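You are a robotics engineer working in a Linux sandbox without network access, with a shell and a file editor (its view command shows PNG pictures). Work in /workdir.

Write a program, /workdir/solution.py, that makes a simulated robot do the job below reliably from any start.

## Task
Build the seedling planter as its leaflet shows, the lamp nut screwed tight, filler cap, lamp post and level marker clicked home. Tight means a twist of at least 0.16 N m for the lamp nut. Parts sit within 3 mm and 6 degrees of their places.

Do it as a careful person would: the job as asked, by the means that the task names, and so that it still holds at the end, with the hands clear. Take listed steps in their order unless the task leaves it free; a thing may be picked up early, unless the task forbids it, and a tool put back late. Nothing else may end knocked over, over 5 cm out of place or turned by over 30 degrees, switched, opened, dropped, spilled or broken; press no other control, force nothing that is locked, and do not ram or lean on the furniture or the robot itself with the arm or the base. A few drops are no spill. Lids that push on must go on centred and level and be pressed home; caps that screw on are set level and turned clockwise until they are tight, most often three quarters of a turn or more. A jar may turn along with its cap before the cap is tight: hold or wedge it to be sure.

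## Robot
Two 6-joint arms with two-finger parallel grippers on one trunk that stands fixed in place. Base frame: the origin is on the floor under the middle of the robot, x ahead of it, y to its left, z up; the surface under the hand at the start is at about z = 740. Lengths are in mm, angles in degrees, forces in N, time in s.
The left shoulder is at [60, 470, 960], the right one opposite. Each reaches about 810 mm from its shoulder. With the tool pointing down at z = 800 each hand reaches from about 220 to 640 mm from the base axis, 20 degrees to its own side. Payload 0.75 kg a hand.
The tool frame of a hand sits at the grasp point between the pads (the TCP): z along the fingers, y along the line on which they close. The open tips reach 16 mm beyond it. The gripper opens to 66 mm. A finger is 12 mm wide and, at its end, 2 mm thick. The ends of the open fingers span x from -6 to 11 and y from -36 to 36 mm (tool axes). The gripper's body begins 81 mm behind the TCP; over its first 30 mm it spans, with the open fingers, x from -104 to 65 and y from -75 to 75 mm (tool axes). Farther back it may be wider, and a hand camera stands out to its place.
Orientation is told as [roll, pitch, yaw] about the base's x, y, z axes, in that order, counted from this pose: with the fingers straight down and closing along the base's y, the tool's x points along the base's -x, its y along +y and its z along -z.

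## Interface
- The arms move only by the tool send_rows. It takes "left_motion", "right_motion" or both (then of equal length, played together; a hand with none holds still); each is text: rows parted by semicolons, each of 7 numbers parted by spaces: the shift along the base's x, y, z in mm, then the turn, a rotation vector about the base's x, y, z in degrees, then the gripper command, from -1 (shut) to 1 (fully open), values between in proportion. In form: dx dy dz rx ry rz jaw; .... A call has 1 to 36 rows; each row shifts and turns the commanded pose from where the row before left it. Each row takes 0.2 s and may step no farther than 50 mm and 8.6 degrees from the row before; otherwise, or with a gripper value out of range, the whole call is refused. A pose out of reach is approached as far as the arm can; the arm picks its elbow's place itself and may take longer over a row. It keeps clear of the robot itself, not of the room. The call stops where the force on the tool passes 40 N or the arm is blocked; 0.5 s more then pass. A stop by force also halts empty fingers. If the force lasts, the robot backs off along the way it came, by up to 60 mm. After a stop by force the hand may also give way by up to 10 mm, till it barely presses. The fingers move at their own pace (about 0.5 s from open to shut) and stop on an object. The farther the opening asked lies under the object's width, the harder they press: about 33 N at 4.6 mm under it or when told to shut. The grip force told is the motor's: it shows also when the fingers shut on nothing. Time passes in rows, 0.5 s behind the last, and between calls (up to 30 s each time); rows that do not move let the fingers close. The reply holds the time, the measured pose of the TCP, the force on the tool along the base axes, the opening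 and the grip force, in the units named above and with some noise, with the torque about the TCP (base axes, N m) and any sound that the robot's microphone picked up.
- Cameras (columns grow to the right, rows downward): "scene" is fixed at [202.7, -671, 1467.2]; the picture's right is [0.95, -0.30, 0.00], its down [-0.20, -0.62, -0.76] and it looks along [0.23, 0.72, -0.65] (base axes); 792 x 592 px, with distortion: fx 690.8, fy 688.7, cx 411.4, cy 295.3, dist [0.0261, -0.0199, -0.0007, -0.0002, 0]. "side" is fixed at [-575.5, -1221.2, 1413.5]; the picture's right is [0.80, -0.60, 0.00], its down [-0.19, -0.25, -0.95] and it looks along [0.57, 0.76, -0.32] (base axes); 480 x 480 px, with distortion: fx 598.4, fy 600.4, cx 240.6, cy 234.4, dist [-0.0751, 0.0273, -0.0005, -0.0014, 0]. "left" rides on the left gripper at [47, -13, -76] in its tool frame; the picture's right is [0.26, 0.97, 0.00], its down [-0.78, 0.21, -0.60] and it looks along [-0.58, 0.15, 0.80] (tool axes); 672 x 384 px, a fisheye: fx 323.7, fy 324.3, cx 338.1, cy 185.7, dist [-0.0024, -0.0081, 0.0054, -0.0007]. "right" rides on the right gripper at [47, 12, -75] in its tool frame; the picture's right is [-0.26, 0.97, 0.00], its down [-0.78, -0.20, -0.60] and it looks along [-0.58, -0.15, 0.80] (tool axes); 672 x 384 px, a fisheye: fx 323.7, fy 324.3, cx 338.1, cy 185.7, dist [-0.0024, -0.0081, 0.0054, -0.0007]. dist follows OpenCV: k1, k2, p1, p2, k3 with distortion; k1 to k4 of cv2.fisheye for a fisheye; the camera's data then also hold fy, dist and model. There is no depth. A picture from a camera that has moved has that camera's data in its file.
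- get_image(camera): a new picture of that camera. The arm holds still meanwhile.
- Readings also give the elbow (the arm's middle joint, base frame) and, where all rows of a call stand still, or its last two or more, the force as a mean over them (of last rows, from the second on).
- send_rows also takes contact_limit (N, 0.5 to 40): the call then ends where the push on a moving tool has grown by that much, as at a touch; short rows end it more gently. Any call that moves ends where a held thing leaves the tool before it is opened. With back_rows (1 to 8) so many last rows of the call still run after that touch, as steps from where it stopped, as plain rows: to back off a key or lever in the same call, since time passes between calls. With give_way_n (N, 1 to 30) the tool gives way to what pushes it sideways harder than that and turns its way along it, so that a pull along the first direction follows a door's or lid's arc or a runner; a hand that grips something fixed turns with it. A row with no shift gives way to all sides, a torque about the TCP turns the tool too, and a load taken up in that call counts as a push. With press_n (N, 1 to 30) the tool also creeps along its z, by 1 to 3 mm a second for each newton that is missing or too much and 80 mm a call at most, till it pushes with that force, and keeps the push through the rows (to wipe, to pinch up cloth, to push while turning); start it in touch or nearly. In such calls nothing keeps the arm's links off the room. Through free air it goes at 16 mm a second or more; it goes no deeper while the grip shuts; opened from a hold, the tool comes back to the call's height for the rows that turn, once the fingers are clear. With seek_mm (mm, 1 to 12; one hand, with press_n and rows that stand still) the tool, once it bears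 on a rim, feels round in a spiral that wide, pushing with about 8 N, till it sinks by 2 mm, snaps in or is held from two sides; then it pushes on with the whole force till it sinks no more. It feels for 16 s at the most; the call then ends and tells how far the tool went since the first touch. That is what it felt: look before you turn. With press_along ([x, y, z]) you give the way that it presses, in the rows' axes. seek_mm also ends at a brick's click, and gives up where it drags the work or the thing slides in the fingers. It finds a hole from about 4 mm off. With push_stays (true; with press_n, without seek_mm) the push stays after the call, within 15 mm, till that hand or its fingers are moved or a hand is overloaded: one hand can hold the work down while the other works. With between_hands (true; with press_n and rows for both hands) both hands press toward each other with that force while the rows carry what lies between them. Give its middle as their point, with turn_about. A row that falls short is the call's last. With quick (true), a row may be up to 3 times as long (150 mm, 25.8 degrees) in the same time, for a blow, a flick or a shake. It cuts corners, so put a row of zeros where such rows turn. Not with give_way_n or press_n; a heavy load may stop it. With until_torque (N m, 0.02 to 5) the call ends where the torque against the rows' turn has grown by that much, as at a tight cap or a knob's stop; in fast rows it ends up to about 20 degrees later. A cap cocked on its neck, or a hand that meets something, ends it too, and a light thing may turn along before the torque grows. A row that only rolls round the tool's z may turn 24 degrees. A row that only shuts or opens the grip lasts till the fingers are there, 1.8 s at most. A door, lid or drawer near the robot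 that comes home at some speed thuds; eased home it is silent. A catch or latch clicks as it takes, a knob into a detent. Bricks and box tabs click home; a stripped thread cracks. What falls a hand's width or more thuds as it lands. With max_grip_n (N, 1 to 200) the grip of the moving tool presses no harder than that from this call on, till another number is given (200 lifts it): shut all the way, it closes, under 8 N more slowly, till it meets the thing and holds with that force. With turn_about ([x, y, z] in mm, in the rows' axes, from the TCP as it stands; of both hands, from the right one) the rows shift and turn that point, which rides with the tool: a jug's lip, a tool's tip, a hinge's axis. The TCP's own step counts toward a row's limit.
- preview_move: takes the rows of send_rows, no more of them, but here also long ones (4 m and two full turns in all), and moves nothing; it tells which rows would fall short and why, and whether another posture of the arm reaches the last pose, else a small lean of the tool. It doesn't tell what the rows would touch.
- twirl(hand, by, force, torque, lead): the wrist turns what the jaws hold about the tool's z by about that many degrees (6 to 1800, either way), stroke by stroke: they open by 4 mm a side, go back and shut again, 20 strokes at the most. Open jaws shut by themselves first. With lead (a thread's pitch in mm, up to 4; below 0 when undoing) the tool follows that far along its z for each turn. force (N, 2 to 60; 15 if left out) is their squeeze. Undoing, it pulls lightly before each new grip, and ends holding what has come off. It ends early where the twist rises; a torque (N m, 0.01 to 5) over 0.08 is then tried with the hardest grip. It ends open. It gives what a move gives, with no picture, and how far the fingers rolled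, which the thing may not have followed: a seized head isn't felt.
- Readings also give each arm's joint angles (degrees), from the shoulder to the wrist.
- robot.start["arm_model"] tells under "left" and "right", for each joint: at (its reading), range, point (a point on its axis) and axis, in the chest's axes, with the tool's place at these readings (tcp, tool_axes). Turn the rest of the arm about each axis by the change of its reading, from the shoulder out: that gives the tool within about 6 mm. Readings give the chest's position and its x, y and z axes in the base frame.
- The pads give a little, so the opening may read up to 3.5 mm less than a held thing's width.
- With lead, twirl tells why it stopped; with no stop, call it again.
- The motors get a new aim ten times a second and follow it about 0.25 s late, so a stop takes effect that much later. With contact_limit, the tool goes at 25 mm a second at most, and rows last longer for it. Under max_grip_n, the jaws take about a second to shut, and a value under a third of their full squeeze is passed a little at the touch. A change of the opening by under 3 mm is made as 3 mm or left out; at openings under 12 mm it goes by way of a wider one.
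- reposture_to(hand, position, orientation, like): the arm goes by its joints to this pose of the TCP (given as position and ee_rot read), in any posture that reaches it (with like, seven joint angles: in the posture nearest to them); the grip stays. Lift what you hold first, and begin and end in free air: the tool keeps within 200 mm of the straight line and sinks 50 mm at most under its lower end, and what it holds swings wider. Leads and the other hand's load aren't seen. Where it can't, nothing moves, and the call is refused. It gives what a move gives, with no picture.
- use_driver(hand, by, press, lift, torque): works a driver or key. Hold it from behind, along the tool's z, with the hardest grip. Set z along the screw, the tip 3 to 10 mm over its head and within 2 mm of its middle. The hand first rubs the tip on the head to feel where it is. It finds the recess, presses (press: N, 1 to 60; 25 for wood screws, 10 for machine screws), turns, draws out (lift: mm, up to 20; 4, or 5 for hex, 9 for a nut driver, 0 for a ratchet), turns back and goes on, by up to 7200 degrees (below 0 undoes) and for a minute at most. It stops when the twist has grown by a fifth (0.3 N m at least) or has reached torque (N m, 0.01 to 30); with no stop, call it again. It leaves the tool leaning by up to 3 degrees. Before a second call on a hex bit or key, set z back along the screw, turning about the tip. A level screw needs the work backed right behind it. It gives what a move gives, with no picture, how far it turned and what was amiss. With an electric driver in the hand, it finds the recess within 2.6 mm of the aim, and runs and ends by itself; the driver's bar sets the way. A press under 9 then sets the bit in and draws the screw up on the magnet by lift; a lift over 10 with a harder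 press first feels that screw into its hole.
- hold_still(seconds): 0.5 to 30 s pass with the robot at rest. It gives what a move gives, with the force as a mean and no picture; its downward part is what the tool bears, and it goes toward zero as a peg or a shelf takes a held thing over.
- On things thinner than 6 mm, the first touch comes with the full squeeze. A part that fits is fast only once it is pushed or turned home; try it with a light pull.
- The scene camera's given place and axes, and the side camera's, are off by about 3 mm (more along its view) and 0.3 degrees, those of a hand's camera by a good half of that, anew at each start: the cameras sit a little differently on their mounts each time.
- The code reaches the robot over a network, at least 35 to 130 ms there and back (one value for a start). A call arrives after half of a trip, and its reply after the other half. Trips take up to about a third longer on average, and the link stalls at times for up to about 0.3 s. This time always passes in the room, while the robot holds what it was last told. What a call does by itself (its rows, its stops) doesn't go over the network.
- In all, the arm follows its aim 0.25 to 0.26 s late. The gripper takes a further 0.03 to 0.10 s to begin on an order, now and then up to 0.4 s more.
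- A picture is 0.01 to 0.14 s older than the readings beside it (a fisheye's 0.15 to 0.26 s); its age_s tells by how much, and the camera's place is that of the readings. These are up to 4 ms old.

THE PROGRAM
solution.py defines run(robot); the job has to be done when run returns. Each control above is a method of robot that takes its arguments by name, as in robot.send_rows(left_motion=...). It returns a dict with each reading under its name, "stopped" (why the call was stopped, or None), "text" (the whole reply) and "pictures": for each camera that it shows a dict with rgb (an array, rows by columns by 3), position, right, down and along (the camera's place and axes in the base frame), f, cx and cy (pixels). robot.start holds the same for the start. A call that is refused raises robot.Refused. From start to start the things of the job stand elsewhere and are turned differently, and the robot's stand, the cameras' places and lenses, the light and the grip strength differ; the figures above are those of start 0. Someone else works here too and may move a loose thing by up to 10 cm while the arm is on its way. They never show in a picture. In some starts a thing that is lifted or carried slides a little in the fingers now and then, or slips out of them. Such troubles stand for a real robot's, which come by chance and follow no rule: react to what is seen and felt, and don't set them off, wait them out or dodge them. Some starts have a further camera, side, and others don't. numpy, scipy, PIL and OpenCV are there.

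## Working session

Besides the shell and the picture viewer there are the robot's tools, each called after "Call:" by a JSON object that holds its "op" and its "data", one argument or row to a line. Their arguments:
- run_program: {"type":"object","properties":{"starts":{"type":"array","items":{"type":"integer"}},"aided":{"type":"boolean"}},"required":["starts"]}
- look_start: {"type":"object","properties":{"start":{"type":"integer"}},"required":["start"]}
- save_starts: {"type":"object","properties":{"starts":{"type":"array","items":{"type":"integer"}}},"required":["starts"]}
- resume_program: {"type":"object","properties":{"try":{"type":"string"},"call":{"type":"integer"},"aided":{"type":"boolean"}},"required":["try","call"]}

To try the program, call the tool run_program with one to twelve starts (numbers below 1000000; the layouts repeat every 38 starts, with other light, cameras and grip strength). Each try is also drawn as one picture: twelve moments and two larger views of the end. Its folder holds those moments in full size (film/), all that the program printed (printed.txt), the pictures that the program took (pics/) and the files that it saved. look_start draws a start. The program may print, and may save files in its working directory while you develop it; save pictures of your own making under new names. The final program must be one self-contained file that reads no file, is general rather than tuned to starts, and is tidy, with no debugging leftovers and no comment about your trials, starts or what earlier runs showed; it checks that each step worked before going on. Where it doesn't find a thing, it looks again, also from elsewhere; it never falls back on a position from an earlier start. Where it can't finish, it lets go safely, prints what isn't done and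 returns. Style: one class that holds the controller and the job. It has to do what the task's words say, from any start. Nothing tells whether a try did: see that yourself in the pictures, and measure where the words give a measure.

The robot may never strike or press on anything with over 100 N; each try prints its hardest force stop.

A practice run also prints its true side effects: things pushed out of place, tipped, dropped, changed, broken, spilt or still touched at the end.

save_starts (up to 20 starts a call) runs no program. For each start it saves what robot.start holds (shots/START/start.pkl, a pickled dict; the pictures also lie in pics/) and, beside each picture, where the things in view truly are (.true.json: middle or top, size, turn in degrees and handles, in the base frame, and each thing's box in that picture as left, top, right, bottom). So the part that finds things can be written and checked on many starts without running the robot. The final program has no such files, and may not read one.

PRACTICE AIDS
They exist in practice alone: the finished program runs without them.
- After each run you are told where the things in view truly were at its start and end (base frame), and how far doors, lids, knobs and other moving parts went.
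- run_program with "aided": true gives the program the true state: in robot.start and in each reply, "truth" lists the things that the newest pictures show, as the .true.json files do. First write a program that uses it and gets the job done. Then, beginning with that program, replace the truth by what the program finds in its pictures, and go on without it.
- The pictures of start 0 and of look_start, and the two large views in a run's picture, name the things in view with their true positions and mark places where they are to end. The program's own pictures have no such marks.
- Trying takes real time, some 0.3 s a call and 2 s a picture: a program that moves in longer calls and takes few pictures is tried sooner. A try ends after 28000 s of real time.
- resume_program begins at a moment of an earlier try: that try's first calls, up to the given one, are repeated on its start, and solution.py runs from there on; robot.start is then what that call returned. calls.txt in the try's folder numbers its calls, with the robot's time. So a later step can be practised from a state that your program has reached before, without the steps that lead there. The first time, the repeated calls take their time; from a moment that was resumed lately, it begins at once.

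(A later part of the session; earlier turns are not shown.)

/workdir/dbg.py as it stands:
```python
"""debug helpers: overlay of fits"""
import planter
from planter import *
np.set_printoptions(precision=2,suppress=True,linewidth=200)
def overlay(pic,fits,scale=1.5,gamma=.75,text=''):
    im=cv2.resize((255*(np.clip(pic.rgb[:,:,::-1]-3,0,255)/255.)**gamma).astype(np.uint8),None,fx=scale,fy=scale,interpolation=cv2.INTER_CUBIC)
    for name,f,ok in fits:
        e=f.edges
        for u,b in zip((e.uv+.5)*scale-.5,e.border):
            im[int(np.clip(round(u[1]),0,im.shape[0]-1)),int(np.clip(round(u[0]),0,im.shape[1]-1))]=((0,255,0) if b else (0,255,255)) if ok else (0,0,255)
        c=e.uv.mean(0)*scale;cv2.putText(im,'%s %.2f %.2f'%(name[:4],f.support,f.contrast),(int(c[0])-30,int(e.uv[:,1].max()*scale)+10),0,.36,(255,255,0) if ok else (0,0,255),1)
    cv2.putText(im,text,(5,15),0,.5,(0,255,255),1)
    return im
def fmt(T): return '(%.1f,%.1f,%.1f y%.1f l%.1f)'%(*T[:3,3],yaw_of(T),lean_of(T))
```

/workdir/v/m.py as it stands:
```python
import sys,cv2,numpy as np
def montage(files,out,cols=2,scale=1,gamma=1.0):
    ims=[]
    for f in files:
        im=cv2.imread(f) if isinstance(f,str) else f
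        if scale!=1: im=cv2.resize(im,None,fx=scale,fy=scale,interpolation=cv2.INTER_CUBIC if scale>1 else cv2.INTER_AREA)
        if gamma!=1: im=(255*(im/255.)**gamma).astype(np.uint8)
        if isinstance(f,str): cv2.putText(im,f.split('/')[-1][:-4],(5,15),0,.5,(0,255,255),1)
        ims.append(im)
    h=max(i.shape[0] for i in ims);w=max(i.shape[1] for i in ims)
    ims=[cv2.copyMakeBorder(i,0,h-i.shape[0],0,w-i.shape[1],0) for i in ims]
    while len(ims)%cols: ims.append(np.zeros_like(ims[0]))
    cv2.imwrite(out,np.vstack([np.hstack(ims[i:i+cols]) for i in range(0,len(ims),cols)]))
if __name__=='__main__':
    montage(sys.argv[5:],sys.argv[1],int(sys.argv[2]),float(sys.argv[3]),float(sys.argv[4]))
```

```bash
cd /workdir && awk '/^#434 SET/,/^#516 PICK/' runs/032_start41/printed.txt | cut -c1-220; ls runs/032_start41/ov | sed -n '100,170p' | tr '\n' ' '
```

```text
#434 SET DOWN post (227.2,-299.1,747.8 y-0.7 l88.6)
#435    drive r 21 mv [ -0.9  15.    7.5  41.2  58.7 -22.7] err [-0.1  -0.08 -0.29  0.03  0.27  0.12] tcp [ 1.4 -0.1  1.7] 
#436  look r post[] d=[ 0.5  0.1  0.1  0.  -0.  -0. ]
#437    drive r 5 mv [ 0.1  2.8 -0.4 -0.  -2.2 -0.6] err [ 0.14 -0.23  0.    0.07  0.41  0.34] tcp [-0.7  1.   2.4] C F[-13.4, -5.6, 9.6] gap 15.0
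#438  grip 33 gap 33.0 F 0.0
#439    drive r 5 mv [-1.1  1.  -9.8 -0.5  8.8  1.1] err [ 0.18 -0.1   0.4  -0.14 -0.26 -0.16] tcp [-1.5  0.3 -0.8] C F[-17.2, -5.1, 5.4] gap 33.0
#439 PICK dome (741.4,-279.1,740.1 y0.0 l0.0) right cost 2.5 tilt 38 [ 13.  65. -44.  16.  33. 146.]
#440    drive r 27 mv [ -7.2  -1.   -5.8   9.6 -69.6 129.2] err [ 0.05  0.28 -0.32 -0.79  0.56  0.85] tcp [-0.9 -0.4 -2.5] 
#441  look r dome[0.69/0.64/74] d=[ 2.7  0.7 -0.  -0.   0.  -0. ]
#442    drive r 4 mv [ 0.5  6.8 -9.3 -1.2  1.6  1.9] err [ 0.22  0.3  -1.15 -1.    1.09  1.19] tcp [0.7 2.  1.8] 
#443    drive r 4 mv [ 0.1  4.6 -5.7 -0.4  0.7  0.6] err [-0.06  0.33 -0.83 -0.4   0.88  0.35] tcp [ 0.4 -0.7 -0.1] 
#444    drive r 1 mv [ 0.1  0.5 -0.4  0.2 -0.5 -0. ] err [ 0.13 -0.03 -0.06 -0.49  0.28  0.44] tcp [-0.7  0.7  0.1] 
#445    drive r 1 mv [-0.1  0.   0.1  0.5 -0.3 -0.4] err [ 0.02  0.24 -0.18 -0.03  0.27 -0.06] tcp [-0.8  0.2 -2.2] 
#446    drive r 1 mv [-0.  -0.2  0.2  0.  -0.3  0.1] err [ 0.03  0.14  0.02 -0.15  0.05  0.37] tcp [-0.7 -0.  -1.9] 
#447    drive r 1 mv [-0.  -0.1 -0.   0.1 -0.  -0.4] err [ 0.02  0.13 -0.08  0.02  0.35  0.23] tcp [-1.1  0.3 -1.6] 
#448  grip 0 gap 45.4 F 8.9
#449    drive r 3 mv [ 0.  -2.4  0.5 -0.8  1.8  1. ] err [-0.06  0.26 -0.03 -0.57  0.36  0.4 ] tcp [-1.3 -2.  -3.9] C F[2.7, 0.5, -7.9] gap 45.4
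#450  look r dome[0.98/0.43/64] d=[-1.7 -0.9  0.5  0.4 -0.1 -0.1]
#451    drive r 16 mv [ 29.1  -4.6  -4.   15.2  20.9 -32.4] err [-0.64 -0.15 -0.77  0.08 -0.06  0.22] tcp [ 8.1 -2.6  7. ] 
#452  look r dome[0.83/0.37/64] d=[-1.5 -0.7  0.8 -0.1  1.  -0.1] deck[1.00/0.88/54] d=[-0.  -0.2  0.   0.   0.   0.2]
#453    drive r 4 mv [  1.6  -4.9  13.7   3.3 -12.3  -9.1] err [-0.48 -1.29 -0.6  -0.49  0.14  1.04] tcp [ 8.  -1.3 18.2] 
#454    drive r 3 mv [ 0.5  1.3  0.6  0.5 -0.1 -1. ] err [-0.47 -0.65  0.06  0.28 -0.45  0.38] tcp [ 6.  -1.9  8. ] 
#455    drive r 1 mv [ 0.5  0.6 -0.1 -0.3  0.5 -0.4] err [-0.64 -0.34 -0.28  0.19  0.13  0.51] tcp [ 6.4 -3.4  5.8] 
#456    drive r 1 mv [ 0.6  0.3  0.3 -0.2 -0.1 -0.5] err [-0.33  0.26 -0.03 -0.15 -0.1   0.26] tcp [ 3.1 -3.  -2.9] 
#457    drive r 1 mv [ 0.3 -0.3  0.   0.1  0.1 -0.3] err [-0.18  0.25  0.02 -0.21  0.33  0.21] tcp [ 0.3 -2.5 -3.7] 
#458    drive r 12 mv [ -0.8   6.5 -10.9  -1.6   9.1   5.7] err [ 0.26  0.53  0.14  0.17  0.24 -0.01] tcp [-4.7  0.7 -7.1] C F[-13.2, -14.4, 5.2] gap 42.6
#459  look r dome[0.68/0.35/50] d=[  5.5   2.3   3.5   9.5 -17.    0.1] deck[0.98/0.78/44] d=[-0.1 -0.   0.  -0.  -0.  -0. ]
#459  miss dome [  0.2   7.3  -7.7  10.  -15.3   0.4]
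#460    drive r 8 mv [  4.   10.  -31.5 -21.1  28.5  19.1] err [ 0.74 -2.33  6.41 -0.06 -2.25 -0.77] tcp [-10.1   0.8 -10.4] 
#461  look r dome[0.67/0.30/46] d=[-0.6 -1.   1.1 -1.   0.9  0.1] deck[1.00/0.83/51] d=[-0.2  0.  -0.  -0.   0.  -0. ]
Trouble: the dome sits badly in the fingers.
#461 SET DOWN dome (262.0,-100.0,740.0 y61.2 l0.0)
#462    drive r 20 mv [  7.5 -31.7  74.5   4.4 -17.3 -91.6] err [ 0.69  0.71 -0.47  0.05  0.13  0.16] tcp [-4.3  3.  -3.5] 
#463  look r dome[0.68/0.37/44] d=[-0.7  0.3  7.2 -0.9 -0.2 -0. ]
#464    drive r 5 mv [-0.4  3.4 -0.5 -0.  -2.4 -0.5] err [-0.29  0.01  0.28 -0.12  0.   -0.38] tcp [ 1.  -2.9 -1. ] C F[-7.1, -9.4, 5.3] gap 42.1
#465  grip 60 gap 59.9 F 0.1
#466    drive r 5 mv [-1.4 -3.5 -3.2 -1.3  6.8  1. ] err [-0.39 -0.38  0.15  0.22  0.03 -0.33] tcp [ 2.  -1.   2.5] C F[-0.4, -1.0, -6.8] gap 60.2
#466 PICK dome (262.9,-102.9,740.0 y151.3 l0.0) left cost 1.1 tilt 10 [ -68.   61.  -44.   -6.   67. -141.]
#467    drive r 14 mv [-40.  -59.7  37.7 -16.2   7.2 -31. ] err [-0.23 -0.83 -0.35  0.2   0.17 -0.35] tcp [ 0.6 -0.1  5.1] 
#468    drive l 19 mv [ -55.5   76.9  -77.6   -6.    -6.6 -129.8] err [ 0.05  0.04 -0.06  0.02  0.02  0.11] tcp [ 0.6  0.2 -0.2] 
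#469  look l dome[0.76/0.48/74] d=[ 0.9  0.6 -0.   0.  -0.   0. ]
#470    drive l 4 mv [-0.5  3.  -0.5 -0.  -2.5 -0.4] err [ 0.05  0.04 -0.53 -0.07  0.18 -0.04] tcp [ 0.9 -1.6  2.4] 
#471    drive l 4 mv [-0.2  2.4 -0.7  0.  -1.4 -0. ] err [ 0.02  0.42 -0.54 -0.11  0.72 -0.12] tcp [-0.6  1.  -1.7] 
#472    drive l 1 mv [-0.1 -0.   0.3  0.1 -0.9  0.1] err [ 0.05  0.61 -0.81 -0.12  0.82 -0.01] tcp [-0.3  0.8 -2.3] 
#473    drive l 1 mv [-0.  -0.6  0.8  0.1 -0.8  0. ] err [-0.06  0.58 -0.57  0.11  0.3   0.21] tcp [-0.4  0.1 -3.2] 
#474    drive l 1 mv [ 0.1 -0.6  0.6 -0.1 -0.3 -0.2] err [-0.06  0.46 -0.69  0.07  0.58 -0.09] tcp [-0.5 -0.  -1.4] 
#475  grip 0 gap 45.5 F 8.6
#476    drive l 3 mv [ 0.  -1.9 -0.5  0.1  2.4 -0.3] err [ 0.13  0.51 -1.34 -0.13  0.93 -0.17] tcp [ 1.4 -1.2  1.7] C F[3.4, -10.6, -7.8] gap 45.5
#477  look l dome[0.78/0.52/58] d=[-0.1  0.1 -1.2  1.3  0.2  0. ]
#479    drive l 43 mv [ 22.6  -0.6 -11.6  10.6  12.8 292.2] err [ 0.29  0.16 -1.31  0.41  0.88 -0.05] tcp [4.  2.3 5.5] 
#480  look l dome[] d=[ 1.   0.2  0.2 -0.   0.   0.1] deck[0.99/0.87/68] d=[-0.  -0.5 -0.   0.   0.   0.1]
#481    drive l 3 mv [  1.2  -8.6  19.8  -3.6 -16.2   1.2] err [ 0.12 -0.86 -0.3   0.01  0.04  0.  ] tcp [ 2.8 -1.  10.8] 
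#482    drive l 1 mv [-0.1  0.9  0.3 -0.  -0.  -0. ] err [ 0.16  0.   -0.3  -0.    0.11  0.25] tcp [1.8 0.5 1.7] 
#483    drive l 1 mv [-0.2 -0.   0.3  0.  -0.1 -0.2] err [ 0.18  0.1  -0.41  0.01  0.21 -0.04] tcp [1.9 0.7 1.2] 
#484    drive l 1 mv [-0.2 -0.1  0.4 -0.  -0.2  0. ] err [ 0.14  0.11 -0.51  0.05  0.45 -0.09] tcp [1.5 0.8 1.6] 
#485    drive l 1 mv [-0.1 -0.1  0.5 -0.1 -0.4  0.1] err [ 0.14  0.05 -0.43 -0.04  0.37 -0.06] tcp [1.3 0.6 1.7] 
#486    drive l 12 mv [ -1.5   8.8 -14.    3.2  11.3  -1.1] err [ 0.26 -0.04 -1.06  0.3   0.35 -0.11] tcp [4.8 0.5 6.4] C F[-11.7, 17.1, 4.9] gap 45.4
#487  look l dome[0.49/0.22/57] d=[-4.5 15.6  7.6 38.6 10.1  0.1] deck[1.00/0.83/62] d=[-0.   0.4  0.   0.   0.  -0.1]
#487  miss dome [-8.4 17.  12.2 38.6 10.5  0.5]
   #488 send_rows   ['left hand out of reach, approached as far as the arm can: row 11 (row 11: joint 2, 5 at its end (1 is at the shoulder); short by 6.0 mm and 0.0 degrees)']
#488    drive l 11 mv [  5.3  13.8 -23.7 -19.6  45.4   1.1] err [ 0.25 -2.09  2.9   0.37 -0.12  0.77] tcp [-0.1  4.2  7.8] 
#489  look l !dome[0.16/0.06/57] d=[-0.2 -0.1  0.   0.  -0.  -0.1] deck[0.96/0.88/26] d=[ 0.9 -1.1 -3.2  1.3  0.7 -0.1]
Trouble: the dome sits badly in the fingers.
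#489 SET DOWN dome (262.0,160.0,740.0 y-120.4 l0.0)
#490    drive l 10 mv [ -3.5 -37.9  89.  -14.4 -58.6 -11. ] err [-0.04  1.29  0.76 -0.47 -0.26  0.55] tcp [-6.6  4.3 -9.8] 
#491  look l !dome[0.05/0.02/57] d=[-0.2 -0.  -0.2 -0.   0.   0. ]
#492    drive l 3 mv [ 0.   1.7 -0.9 -0.2 -2.2  1. ] err [ 0.11  0.11 -0.56 -0.12  0.32  0.05] tcp [ 2.1 -1.9  1.2] C F[-6.9, 5.8, 4.6] gap 45.4
#493  grip 63 gap 63.3 F 0.1
#494    drive l 5 mv [ 2.6 -3.3 -3.5  2.6  7.  -1.8] err [ 0.06  0.3  -0.46 -0.03  0.02 -0.27] tcp [ 1.9 -1.3 -0.6] C F[-1.1, -0.6, -8.5] gap 63.3
#494 PICK dome (264.1,158.0,740.0 y-90.4 l0.0) left cost 0.3 tilt 10 [-61.  23.  31.  15.  31. 123.]
#495    drive l 12 mv [-21.8 -18.3  22.9  39.1 -32.5 -15. ] err [ 0.25 -0.23  0.17 -0.35 -0.29  0.28] tcp [0.6 0.2 0.8] 
#496  look l dome[0.51/0.40/74] d=[  6.8 -12.1  -0.   -0.   -0.   90.4]
Trouble: the dome has been moved.
#496 PICK dome (252.0,151.3,740.0 y-0.0 l0.0) left cost 0.3 tilt 10 [-64.  23.  31.  16.  31. 120.]
#497    drive l 2 mv [-2.6  0.4 -0.4  0.8  0.8 -3.3] err [-0.01  0.23 -0.45  0.23  0.39  0.09] tcp [ 1.2 -1.   0.3] 
#498  look l dome[0.69/0.41/74] d=[ 0.3  0.2 -0.   0.   0.  -0. ]
#499    drive l 4 mv [ 0.7  4.3  0.5  1.1 -5.  -1.1] err [-0.15  0.04  0.03  0.37  0.08 -0.44] tcp [-0.3  0.2 -0.2] 
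#500    drive l 4 mv [ 0.6  3.2 -0.3  0.7 -3.  -0.5] err [-0.15 -0.05  0.06  0.29  0.04 -0.3 ] tcp [-0.5  0.   0.2] 
#501    drive l 1 mv [ 0.2  0.6 -0.1 -0.1 -0.5  0.1] err [ 0.01  0.01 -0.02 -0.21 -0.18  0.39] tcp [-0.1 -0.8 -0. ] 
#502  grip 0 gap 44.9 F 8.6
#503    drive l 3 mv [ 0.  -3.4 -0.3 -1.4  3.6  1.7] err [ 0.02  0.04 -0.21  0.06  0.26 -0.28] tcp [ 0.6 -0.3  0.4] C F[-0.6, -1.3, -9.2] gap 44.9
#504  look l dome[0.93/0.34/55] d=[-2.2  0.2  0.6 -0.6  0.6  0.2]
#505    drive l 14 mv [ 17.3  34.1 -77.5  -7.7  39.3  27.6] err [ 0.22 -0.05 -0.63 -0.08  0.37  0.25] tcp [2.3 0.6 3.9] 
#506  look l dome[] d=[ 0.3 -0.1 -0.2 -0.  -0.  -0. ] deck[1.00/0.91/63] d=[-0.9  0.4  1.2 -0.3 -0.2  0.1]
#507    drive l 3 mv [ -0.3  -6.3  14.9   0.9 -13.9  -2. ] err [-0.14  0.36  0.29 -0.04 -0.2  -0.16] tcp [-2.2 -0.2 -5.4] 
#508    drive l 1 mv [ 0.1 -0.4 -0.3  0.   0.2  0.2] err [ 0.11  0.35 -0.71 -0.16  0.43  0.16] tcp [ 1.3 -0.3  0.1] 
#509    drive l 1 mv [-0.1 -0.4  0.7  0.2 -0.4 -0.2] err [-0.04  0.07 -0.3  -0.03 -0.1  -0.15] tcp [ 0.7 -1.6  1.2] 
#510    drive l 1 mv [ 0.  -0.1  0.3  0.   0.1  0.1] err [ 0.02 -0.03  0.14  0.05 -0.06 -0.08] tcp [-0.1  0.5 -0.5] 
#511    drive l 12 mv [  0.    8.6 -14.4  -0.8  12.5   1.6] err [-0.04 -0.65  0.43 -0.09 -0.36  0.03] tcp [ 0.  -1.1  4.6] C F[-16.4, 17.0, 1.2] gap 44.9
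#512  look l dome[] d=[ 0.1 -0.2  0.2 -0.1 -0.  -0. ] deck[1.00/0.75/59] d=[ 0.1 -0.2  0.7 -0.2 -0.1  0. ]
#512  miss dome [-1.8 -0.2  2.4 -0.3  0.2 -0.1]
#513    drive l 4 mv [ 0.   1.1 -0.7  0.2  0.3 -0.1] err [-0.   -0.13 -0.98 -0.11  0.63  0.  ] tcp [ 1.3 -1.8  6.6] C F[-17.6, 17.2, 4.9] gap 44.9
#513  miss dome [-0.1 -0.8  1.5 -0.   0.2  0.1]
#514  grip 54 gap 53.9 F 0.1
#515    drive l 5 mv [-0.4 -4.4  0.  -0.   4.4  0. ] err [ 0.13  0.35 -0.56 -0.24  0.44 -0.04] tcp [ 0.5  0.4 -0.7] C F[3.3, -2.9, -6.5] gap 53.9
#516  look l dome[0.73/0.40/74] d=[-0.1 -0.1  0.2 -0.2  0.4  0. ] deck[0.95/0.82/91] d=[-0.2  0.3  0.5 -0.2 -0.2  0. ]
#516  miss dome [ 0.1 -0.4 -0.1  0.   0.6  0. ]
#516 CHECKPOINT fit_in post t=921 real 1510
#516 PICK post (226.6,-296.6,747.8 y-0.9 l88.6) right cost 4.0 tilt 44 [  21.   51.  -11.   11.   91. -168.]
191.pkl 197.jpg 197.pkl 199.jpg 199.pkl 206.jpg 206.pkl 212.jpg 212.pkl 215.jpg 215.pkl 221.jpg 221.pkl 223.jpg 223.pkl 228.jpg 228.pkl 232.jpg 232.pkl 234.jpg 234.pkl 240.jpg 240.pkl 242.jpg 242.pkl 245.jpg 245.pkl 249.jpg 249.pkl 251.jpg 251.pkl 257.jpg 257.pkl 259.jpg 259.pkl 262.jpg 262.pkl 266.jpg 266.pkl 269.jpg 269.pkl 275.jpg 275.pkl 277.jpg 277.pkl 282.jpg 282.pkl 287.jpg 287.pkl 289.jpg 289.pkl 292.jpg 292.pkl 296.jpg 296.pkl 298.jpg 298.pkl 303.jpg 303.pkl 305.jpg 305.pkl 308.jpg 308.pkl 312.jpg 312.pkl 314.jpg 314.pkl 320.jpg 320.pkl 322.jpg 322.pkl 
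```

```bash
cd /workdir && cat v/zz.py | head -40; d=runs/032_start41/ov; python v/m.py v/a.png 3 0.8 1.6 $d/450.jpg $d/452.jpg $d/459.jpg $d/461.jpg $d/463.jpg $d/480.jpg $d/487.jpg $d/489.jpg $d/506.jpg $d/512.jpg $d/516.jpg $d/441.jpg
```

```text
"""zz.py run n:name[:k] ... zoom on fitted things"""
import sys;sys.path.insert(0,'/workdir')
from v.replay import *
import v.m as M
run=glob.glob('runs/%s*'%sys.argv[1])[0];F=Fake(run);out=[];size=int(os.environ.get('S',600))
for a in sys.argv[2:]:
    n,name,*k=a.split(':');b,h=restore(run,int(n),F)
    t=b.all(name)[int(k[0])] if k else h.held if h.held and h.held.name==name else min([t for t in b.all(name) if t.base is not None],key=lambda t:norm(b.relative(h,t)[0][:3,3]))
    pose=b.relative(h,t)[0];free=b.pic.free
    e=visible_edges(b.pic,t.model,pose,[(o.model,b.relative(h,o)[0]) for o in b.things if o.known and o is not t]);o,c=find_edges(b.pic,e,4)
    im=zoom(b.pic,e.uv,size,float(os.environ.get('G',1.3)),extra=(e.uv+o[:,None]*e.normal)[c>.05],pad=float(os.environ.get('P',.8)));cv2.putText(im,a,(5,15),0,.5,(0,255,255));out.append(im)
    if h.held is t: print(a,fmt(b.pose(t)),'in tool',(t.base@nudge(b.x[t.slot]))[:3,3],'nudge',b.x[t.slot]/[1,1,1,DEGREE,DEGREE,DEGREE])
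M.montage(out,'v/a.png',min(len(out),1800//size))
```

View /workdir/v/a.png

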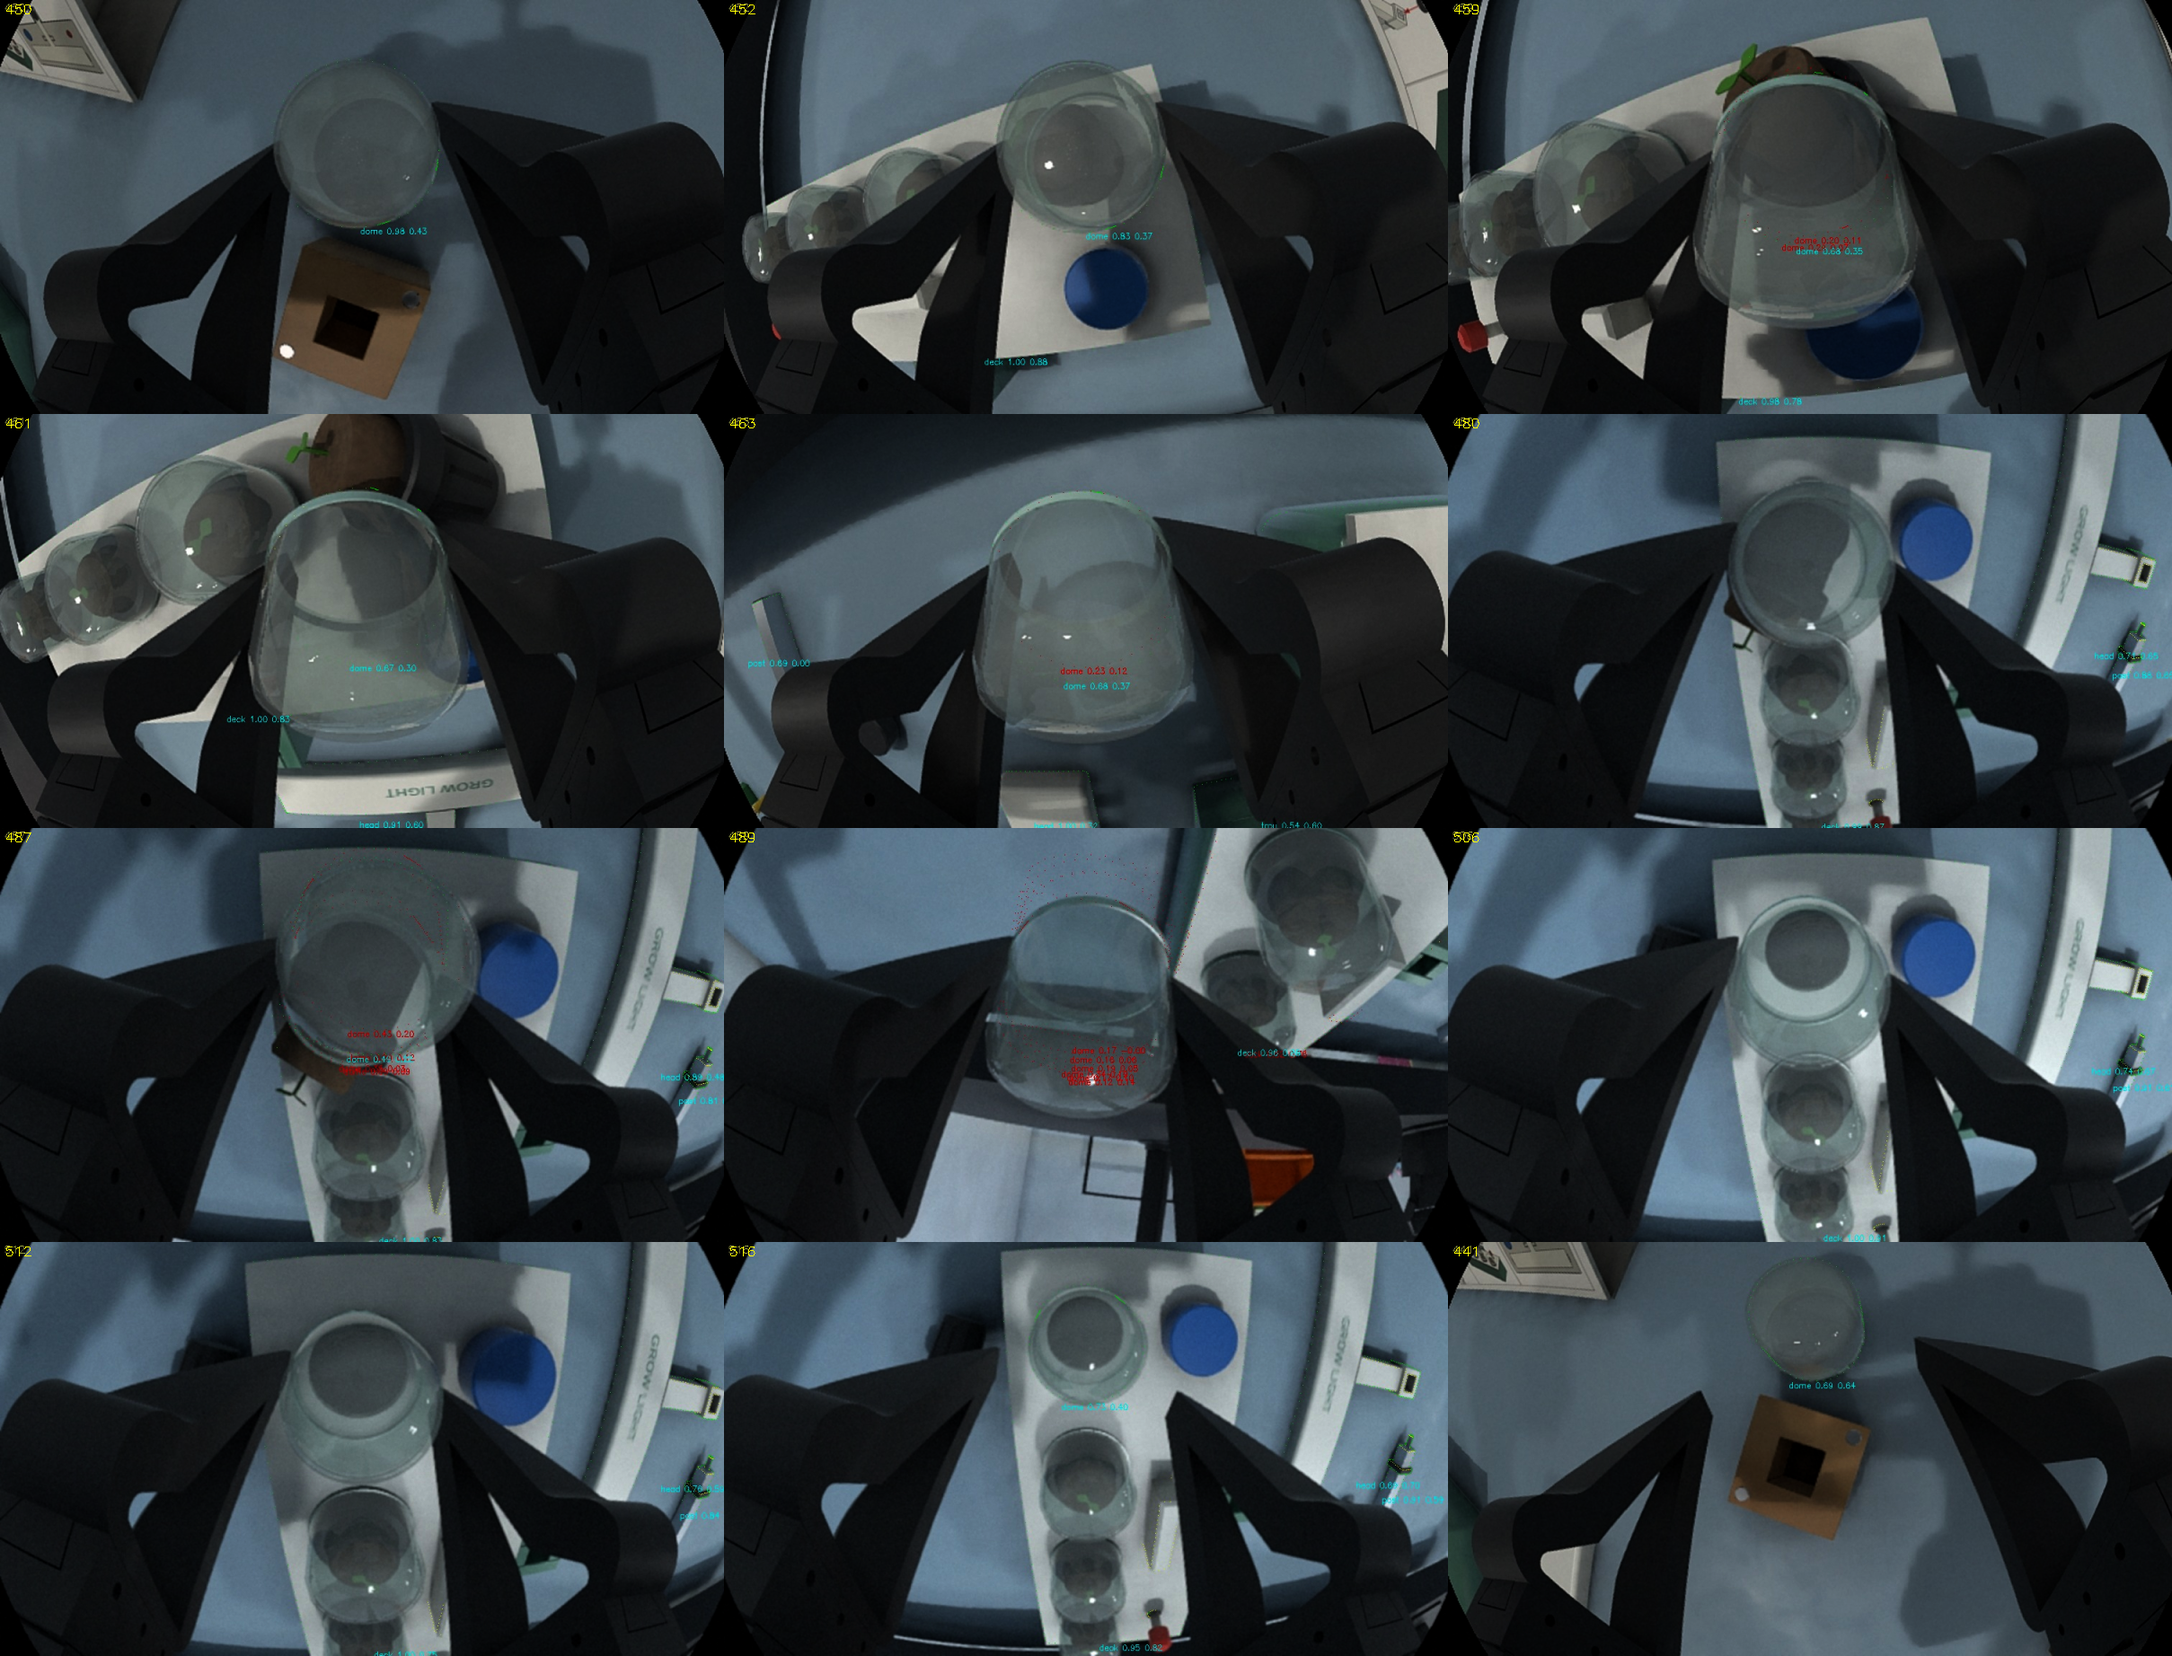

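```bash
cd /workdir && cat devrun.py; cat v/replay.py; sed -n '450,460p' runs/032_start41/calls.txt | cut -c1-400
```

```text
"""dev wrapper: logs, overlays, checkpoints"""
import sys,os,json,pickle,time,traceback,importlib
sys.path.insert(0,'/workdir')
from dbg import *
class Rob:
    def __init__(s,robot,n=0): s.r=robot;s.start=robot.start;s.n=n;s.log=[];s.last=robot.start;s.Refused=robot.Refused;s.truth=robot.start.get('truth')
    def __getattr__(s,name):
        f=getattr(s.r,name)
        def g(**kw):
            t=time.time();r=f(**kw);s.n+=1
            if 'time_s' in r: s.last=r
            if r.get('truth'): s.truth=r['truth']
            s.log.append(dict(n=s.n,name=name,kw=kw,r={k:v for k,v in r.items() if k!='pictures'},dt=time.time()-t,pic={c:{k:v for k,v in p.items() if k!='rgb'} for c,p in r.get('pictures',{}).items()}))
            extra=[l for l in r.get('text','').split('\n') if l and not l.startswith(('time_s','left_','right_','chest','stops so far','stopped in row')) and 'joints allow' not in l] if name!='get_image' else []
            if r.get('stopped') or extra: print('   #%d'%s.n,name,'STOP' if r.get('stopped') else '',r.get('stopped') or '',extra)
            return r
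        return g
D6=np.array([1,1,1,DEGREE,DEGREE,DEGREE])
class Dev(Builder):
    verbose=2;depth=0
    def say(s,*a): print('#%d'%s.robot.n,*a,flush=True)
    def photograph(s,h): s.pic=super().photograph(h);s.fits=[];return s.pic
    def match(s,pic,h,t):
        f=super().match(pic,h,t)
        if f: s.fits.append([t.name,f,False]);f.t=t
        return f
    def absorb(s,h,t,f):
        for e in s.fits:
            if e[1] is f: e[2]=True
        super().absorb(h,t,f)
    def look(s,h,*w,**k):
        was={id(t):s.pose(t) for t in w if t.base is not None};known=[t.known for t in s.things]
        ok=super().look(h,*w,**k);os.makedirs('ov',exist_ok=True)
        fits=[e for e in s.fits if e[2] or e[1].support>.45 or e[0] in [t.name for t in w]]
        cv2.imwrite('ov/%03d.jpg'%s.robot.n,overlay(s.pic,fits,text=str(s.robot.n)),[cv2.IMWRITE_JPEG_QUALITY,92])
        q={}
        for n,f,o in s.fits:
            if o or id(f.t) not in q: q[id(f.t)]='%.2f/%.2f/%d'%(f.support,f.contrast,f.count)
        s.say(' look',h.name[0],' '.join('%s%s[%s] d=%s'%('' if t.seen else '!',t.name,q.get(id(t),''),(difference(was[id(t)],s.pose(t))/D6).round(1) if id(t) in was and t.base is not None else '') for t in w),
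              *[('+' if t.known else 'LOST ')+t.name+('(%.0f,%.0f)[%s]'%(*s.pose(t)[:2,3],q.get(id(t),''))) for t,k in zip(s.things,known) if k!=t.known])
        s.dump('ov/%03d.pkl'%s.robot.n,h=h.name)
        return ok
    def drive(s,h,path,free=True,**k):
        q0=h.q;r=super().drive(h,path,free,**k)
        e=forward(h.shoulder,h.q)[0][:3,3]-forward(h.shoulder,path[-1])[0][:3,3]
        if s.verbose>1: s.say('   drive',h.name[0],len(path),'mv',((path[-1]-q0)/DEGREE).round(1),'err',((h.q-path[-1])/DEGREE).round(2),'tcp',e.round(1),'' if free else 'C F%s gap %s'%(s.F,h.gap))
        return r
    def grip(s,h,o,*a): super().grip(h,o,*a);s.say(' grip %.0f'%o,'gap',h.gap,'F',s.robot.last[h.name+'_grip_force'])
    def roll(s,h,a,**k): super().roll(h,a,**k);s.say('   roll to %.0f at %.1f twist %.2f gap %.1f z %.1f'%(a/DEGREE,h.q[5]/DEGREE,h.twist,h.gap,s.pose(h)[2,3]),h.stopped or '')
    def pick(s,t,w):
        T=s.pose(t)@w.grasp;s.say('PICK',t.name,fmt(s.pose(t)),w.hand.name,'cost %.1f tilt %.0f'%(w.cost,180-lean_of(T)),(s.joints(w.hand,T)/DEGREE).round(0));return super().pick(t,w)
    def find(s,t,*a):
        try: return super().find(t,*a)
        except Trouble as e:
            if 'not to be found' in str(e): raise RuntimeError(str(e))
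            raise
    def set_down(s,h,seat,spin): s.say('SET DOWN',h.held.name,fmt(seat));return super().set_down(h,seat,spin)
    def miss(s,t,p,seat):
        m=super().miss(t,p,seat);s.say(' miss',t.name,(m/D6).round(1));return m
    def send(s,h,aims,*a,**k):
        try: return super().send(h,aims,*a,**k)
        finally:
            s.F=s.robot.last[h.name+'_contact_force'];s.Tq=s.robot.last[h.name+'_ft_torque']
    def insist(s,step,*a):
        if step.__name__!='rest': s.checkpoint('%s %s'%(step.__name__,a[0] if a else ''))
        return super().insist(step,*a)
    def dump(s,path,**k):
        class P(pickle.Pickler):
            def persistent_id(p,o): return 'grain' if isinstance(o,np.ndarray) and o.ndim==3 and o.shape[0]>300 else NAMED.get(id(o))
        P(open(path,'wb')).dump(dict(n=s.robot.n,state={k:v for k,v in s.__dict__.items() if k not in('robot','pic','fits')},**k))
    def checkpoint(s,tag):
        s.dump('ck_%03d.pkl'%s.robot.n,tag=tag);s.say('CHECKPOINT',tag,'t=%.0f'%s.robot.last['time_s'],'real %.0f'%(time.time()-T0))
    def show(s):
        print('; '.join(t.name+fmt(s.pose(t)) for t in s.things if t.base is not None))
        for h in s.hands: x=s.x[h.slot];print(h.name,'off',x[:6]/DEGREE,'sag',x[6:12]/DEGREE,'shift',x[12:15],'lag',(h.lag[:12]/DEGREE).round(2))
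    def resume(s):
        steps=[(s.fetch_trough,)]*(not s.the('pump').done)
        for n,fs in FITTINGS.items(): steps+=[(s.fit_in,n,how) for how in fs[sum(t.done for t in s.all(n)):]]
        return steps+[(s.tighten,)]
OBJ={**{'k:'+n:k for n,k in KINDS.items()},**{'m:'+n:k.model for n,k in KINDS.items()},**{'s:'+n:k.standing for n,k in KINDS.items()},'bare':KINDS['post'].model,'holder':shape(HOLDER),'leaf':LEAFLET.model,'standing':STANDING,'grain':np.zeros((384,672,2),np.float32)}
NAMED={id(o):n for n,o in OBJ.items()}
def load(path):
    class U(pickle.Unpickler):
        def persistent_load(u,n): return OBJ[n]
    return U(open(path,'rb')).load()
T0=time.time()
def begin(robot,ck=None,cls=Dev):
    if ck is None: return cls(Rob(robot))
    c=load(ck);b=cls.__new__(cls);b.__dict__.update(c['state']);b.robot=Rob(robot,c['n'])
    for t in b.things: t.model=t.kind.standing if t.parent is None and t.rest is STANDING and not t.lost else t.kind.model
    return b
def guard(b,f):
    try: f()
    except Exception: traceback.print_exc(file=sys.stdout)
    finally:
        b.checkpoint('end');b.show();pickle.dump(b.robot.log,open('log.pkl','wb'))
"""offline re-look: usage run call... ; uses saved state before/after"""
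import sys;sys.path.insert(0,'/workdir')
from devrun import *
import glob
from PIL import Image
class Fake:
    def __init__(s,run):
        s.run=run;s.log={l['n']:l for l in pickle.load(open(run+'/log.pkl','rb'))};s.n=0
        files=sorted([f for f in glob.glob(run+'/pics/*.png') if 'left' in f or 'right' in f],key=lambda f:int(os.path.basename(f).split('_')[0]))
        calls=[n for n in sorted(s.log) if s.log[n]['name']=='get_image' and s.log[n]['kw']['camera'] in('left','right')]
        s.files=dict(zip(calls,files[-len(calls):]))
    def get_image(s,camera):
        l=s.log[s.n];p=dict(l['pic'][camera]);assert camera in s.files[s.n]
        p['rgb']=np.array(Image.open(s.files[s.n]).convert('RGB'));return {'pictures':{camera:p}}
def restore(run,n,fake=None):
    c=load('%s/ov/%03d.pkl'%(run,n));b=Dev.__new__(Dev);b.__dict__.update(c['state']);b.robot=fake or Fake(run);b.robot.n=n
    h=[h for h in b.hands if h.name==c['h']][0];b.photograph(h)
    return b,h
def zoom(pic,uv,size=360,gain=1.5,extra=None,pad=.65):
    c=(uv.min(0)+uv.max(0))/2;h=np.ptp(uv,axis=0).max()*pad;k=size/2/h
    im=cv2.warpAffine((255*np.clip(pic.rgb[:,:,::-1]/255*gain,0,1)**.8).astype(np.uint8),np.array([[k,0,size/2-k*c[0]],[0,k,size/2-k*c[1]]]),(size,size),flags=cv2.INTER_CUBIC)
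    for u in (uv-c)*k+size/2: cv2.circle(im,(int(round(u[0])),int(round(u[1]))),1,(0,0,255),-1)
    if extra is not None:
        for u in (extra-c)*k+size/2: cv2.circle(im,(int(round(u[0])),int(round(u[1]))),1,(0,255,0),-1)
    return im
450 804.3 s get_image
451 808.7 s send_rows
452 808.8 s get_image
453 810.7 s send_rows
454 812.3 s send_rows
455 813.5 s send_rows
456 814.6 s send_rows
457 815.8 s send_rows
458 819.7 s send_rows
459 819.8 s get_image
460 822.8 s send_rows
```

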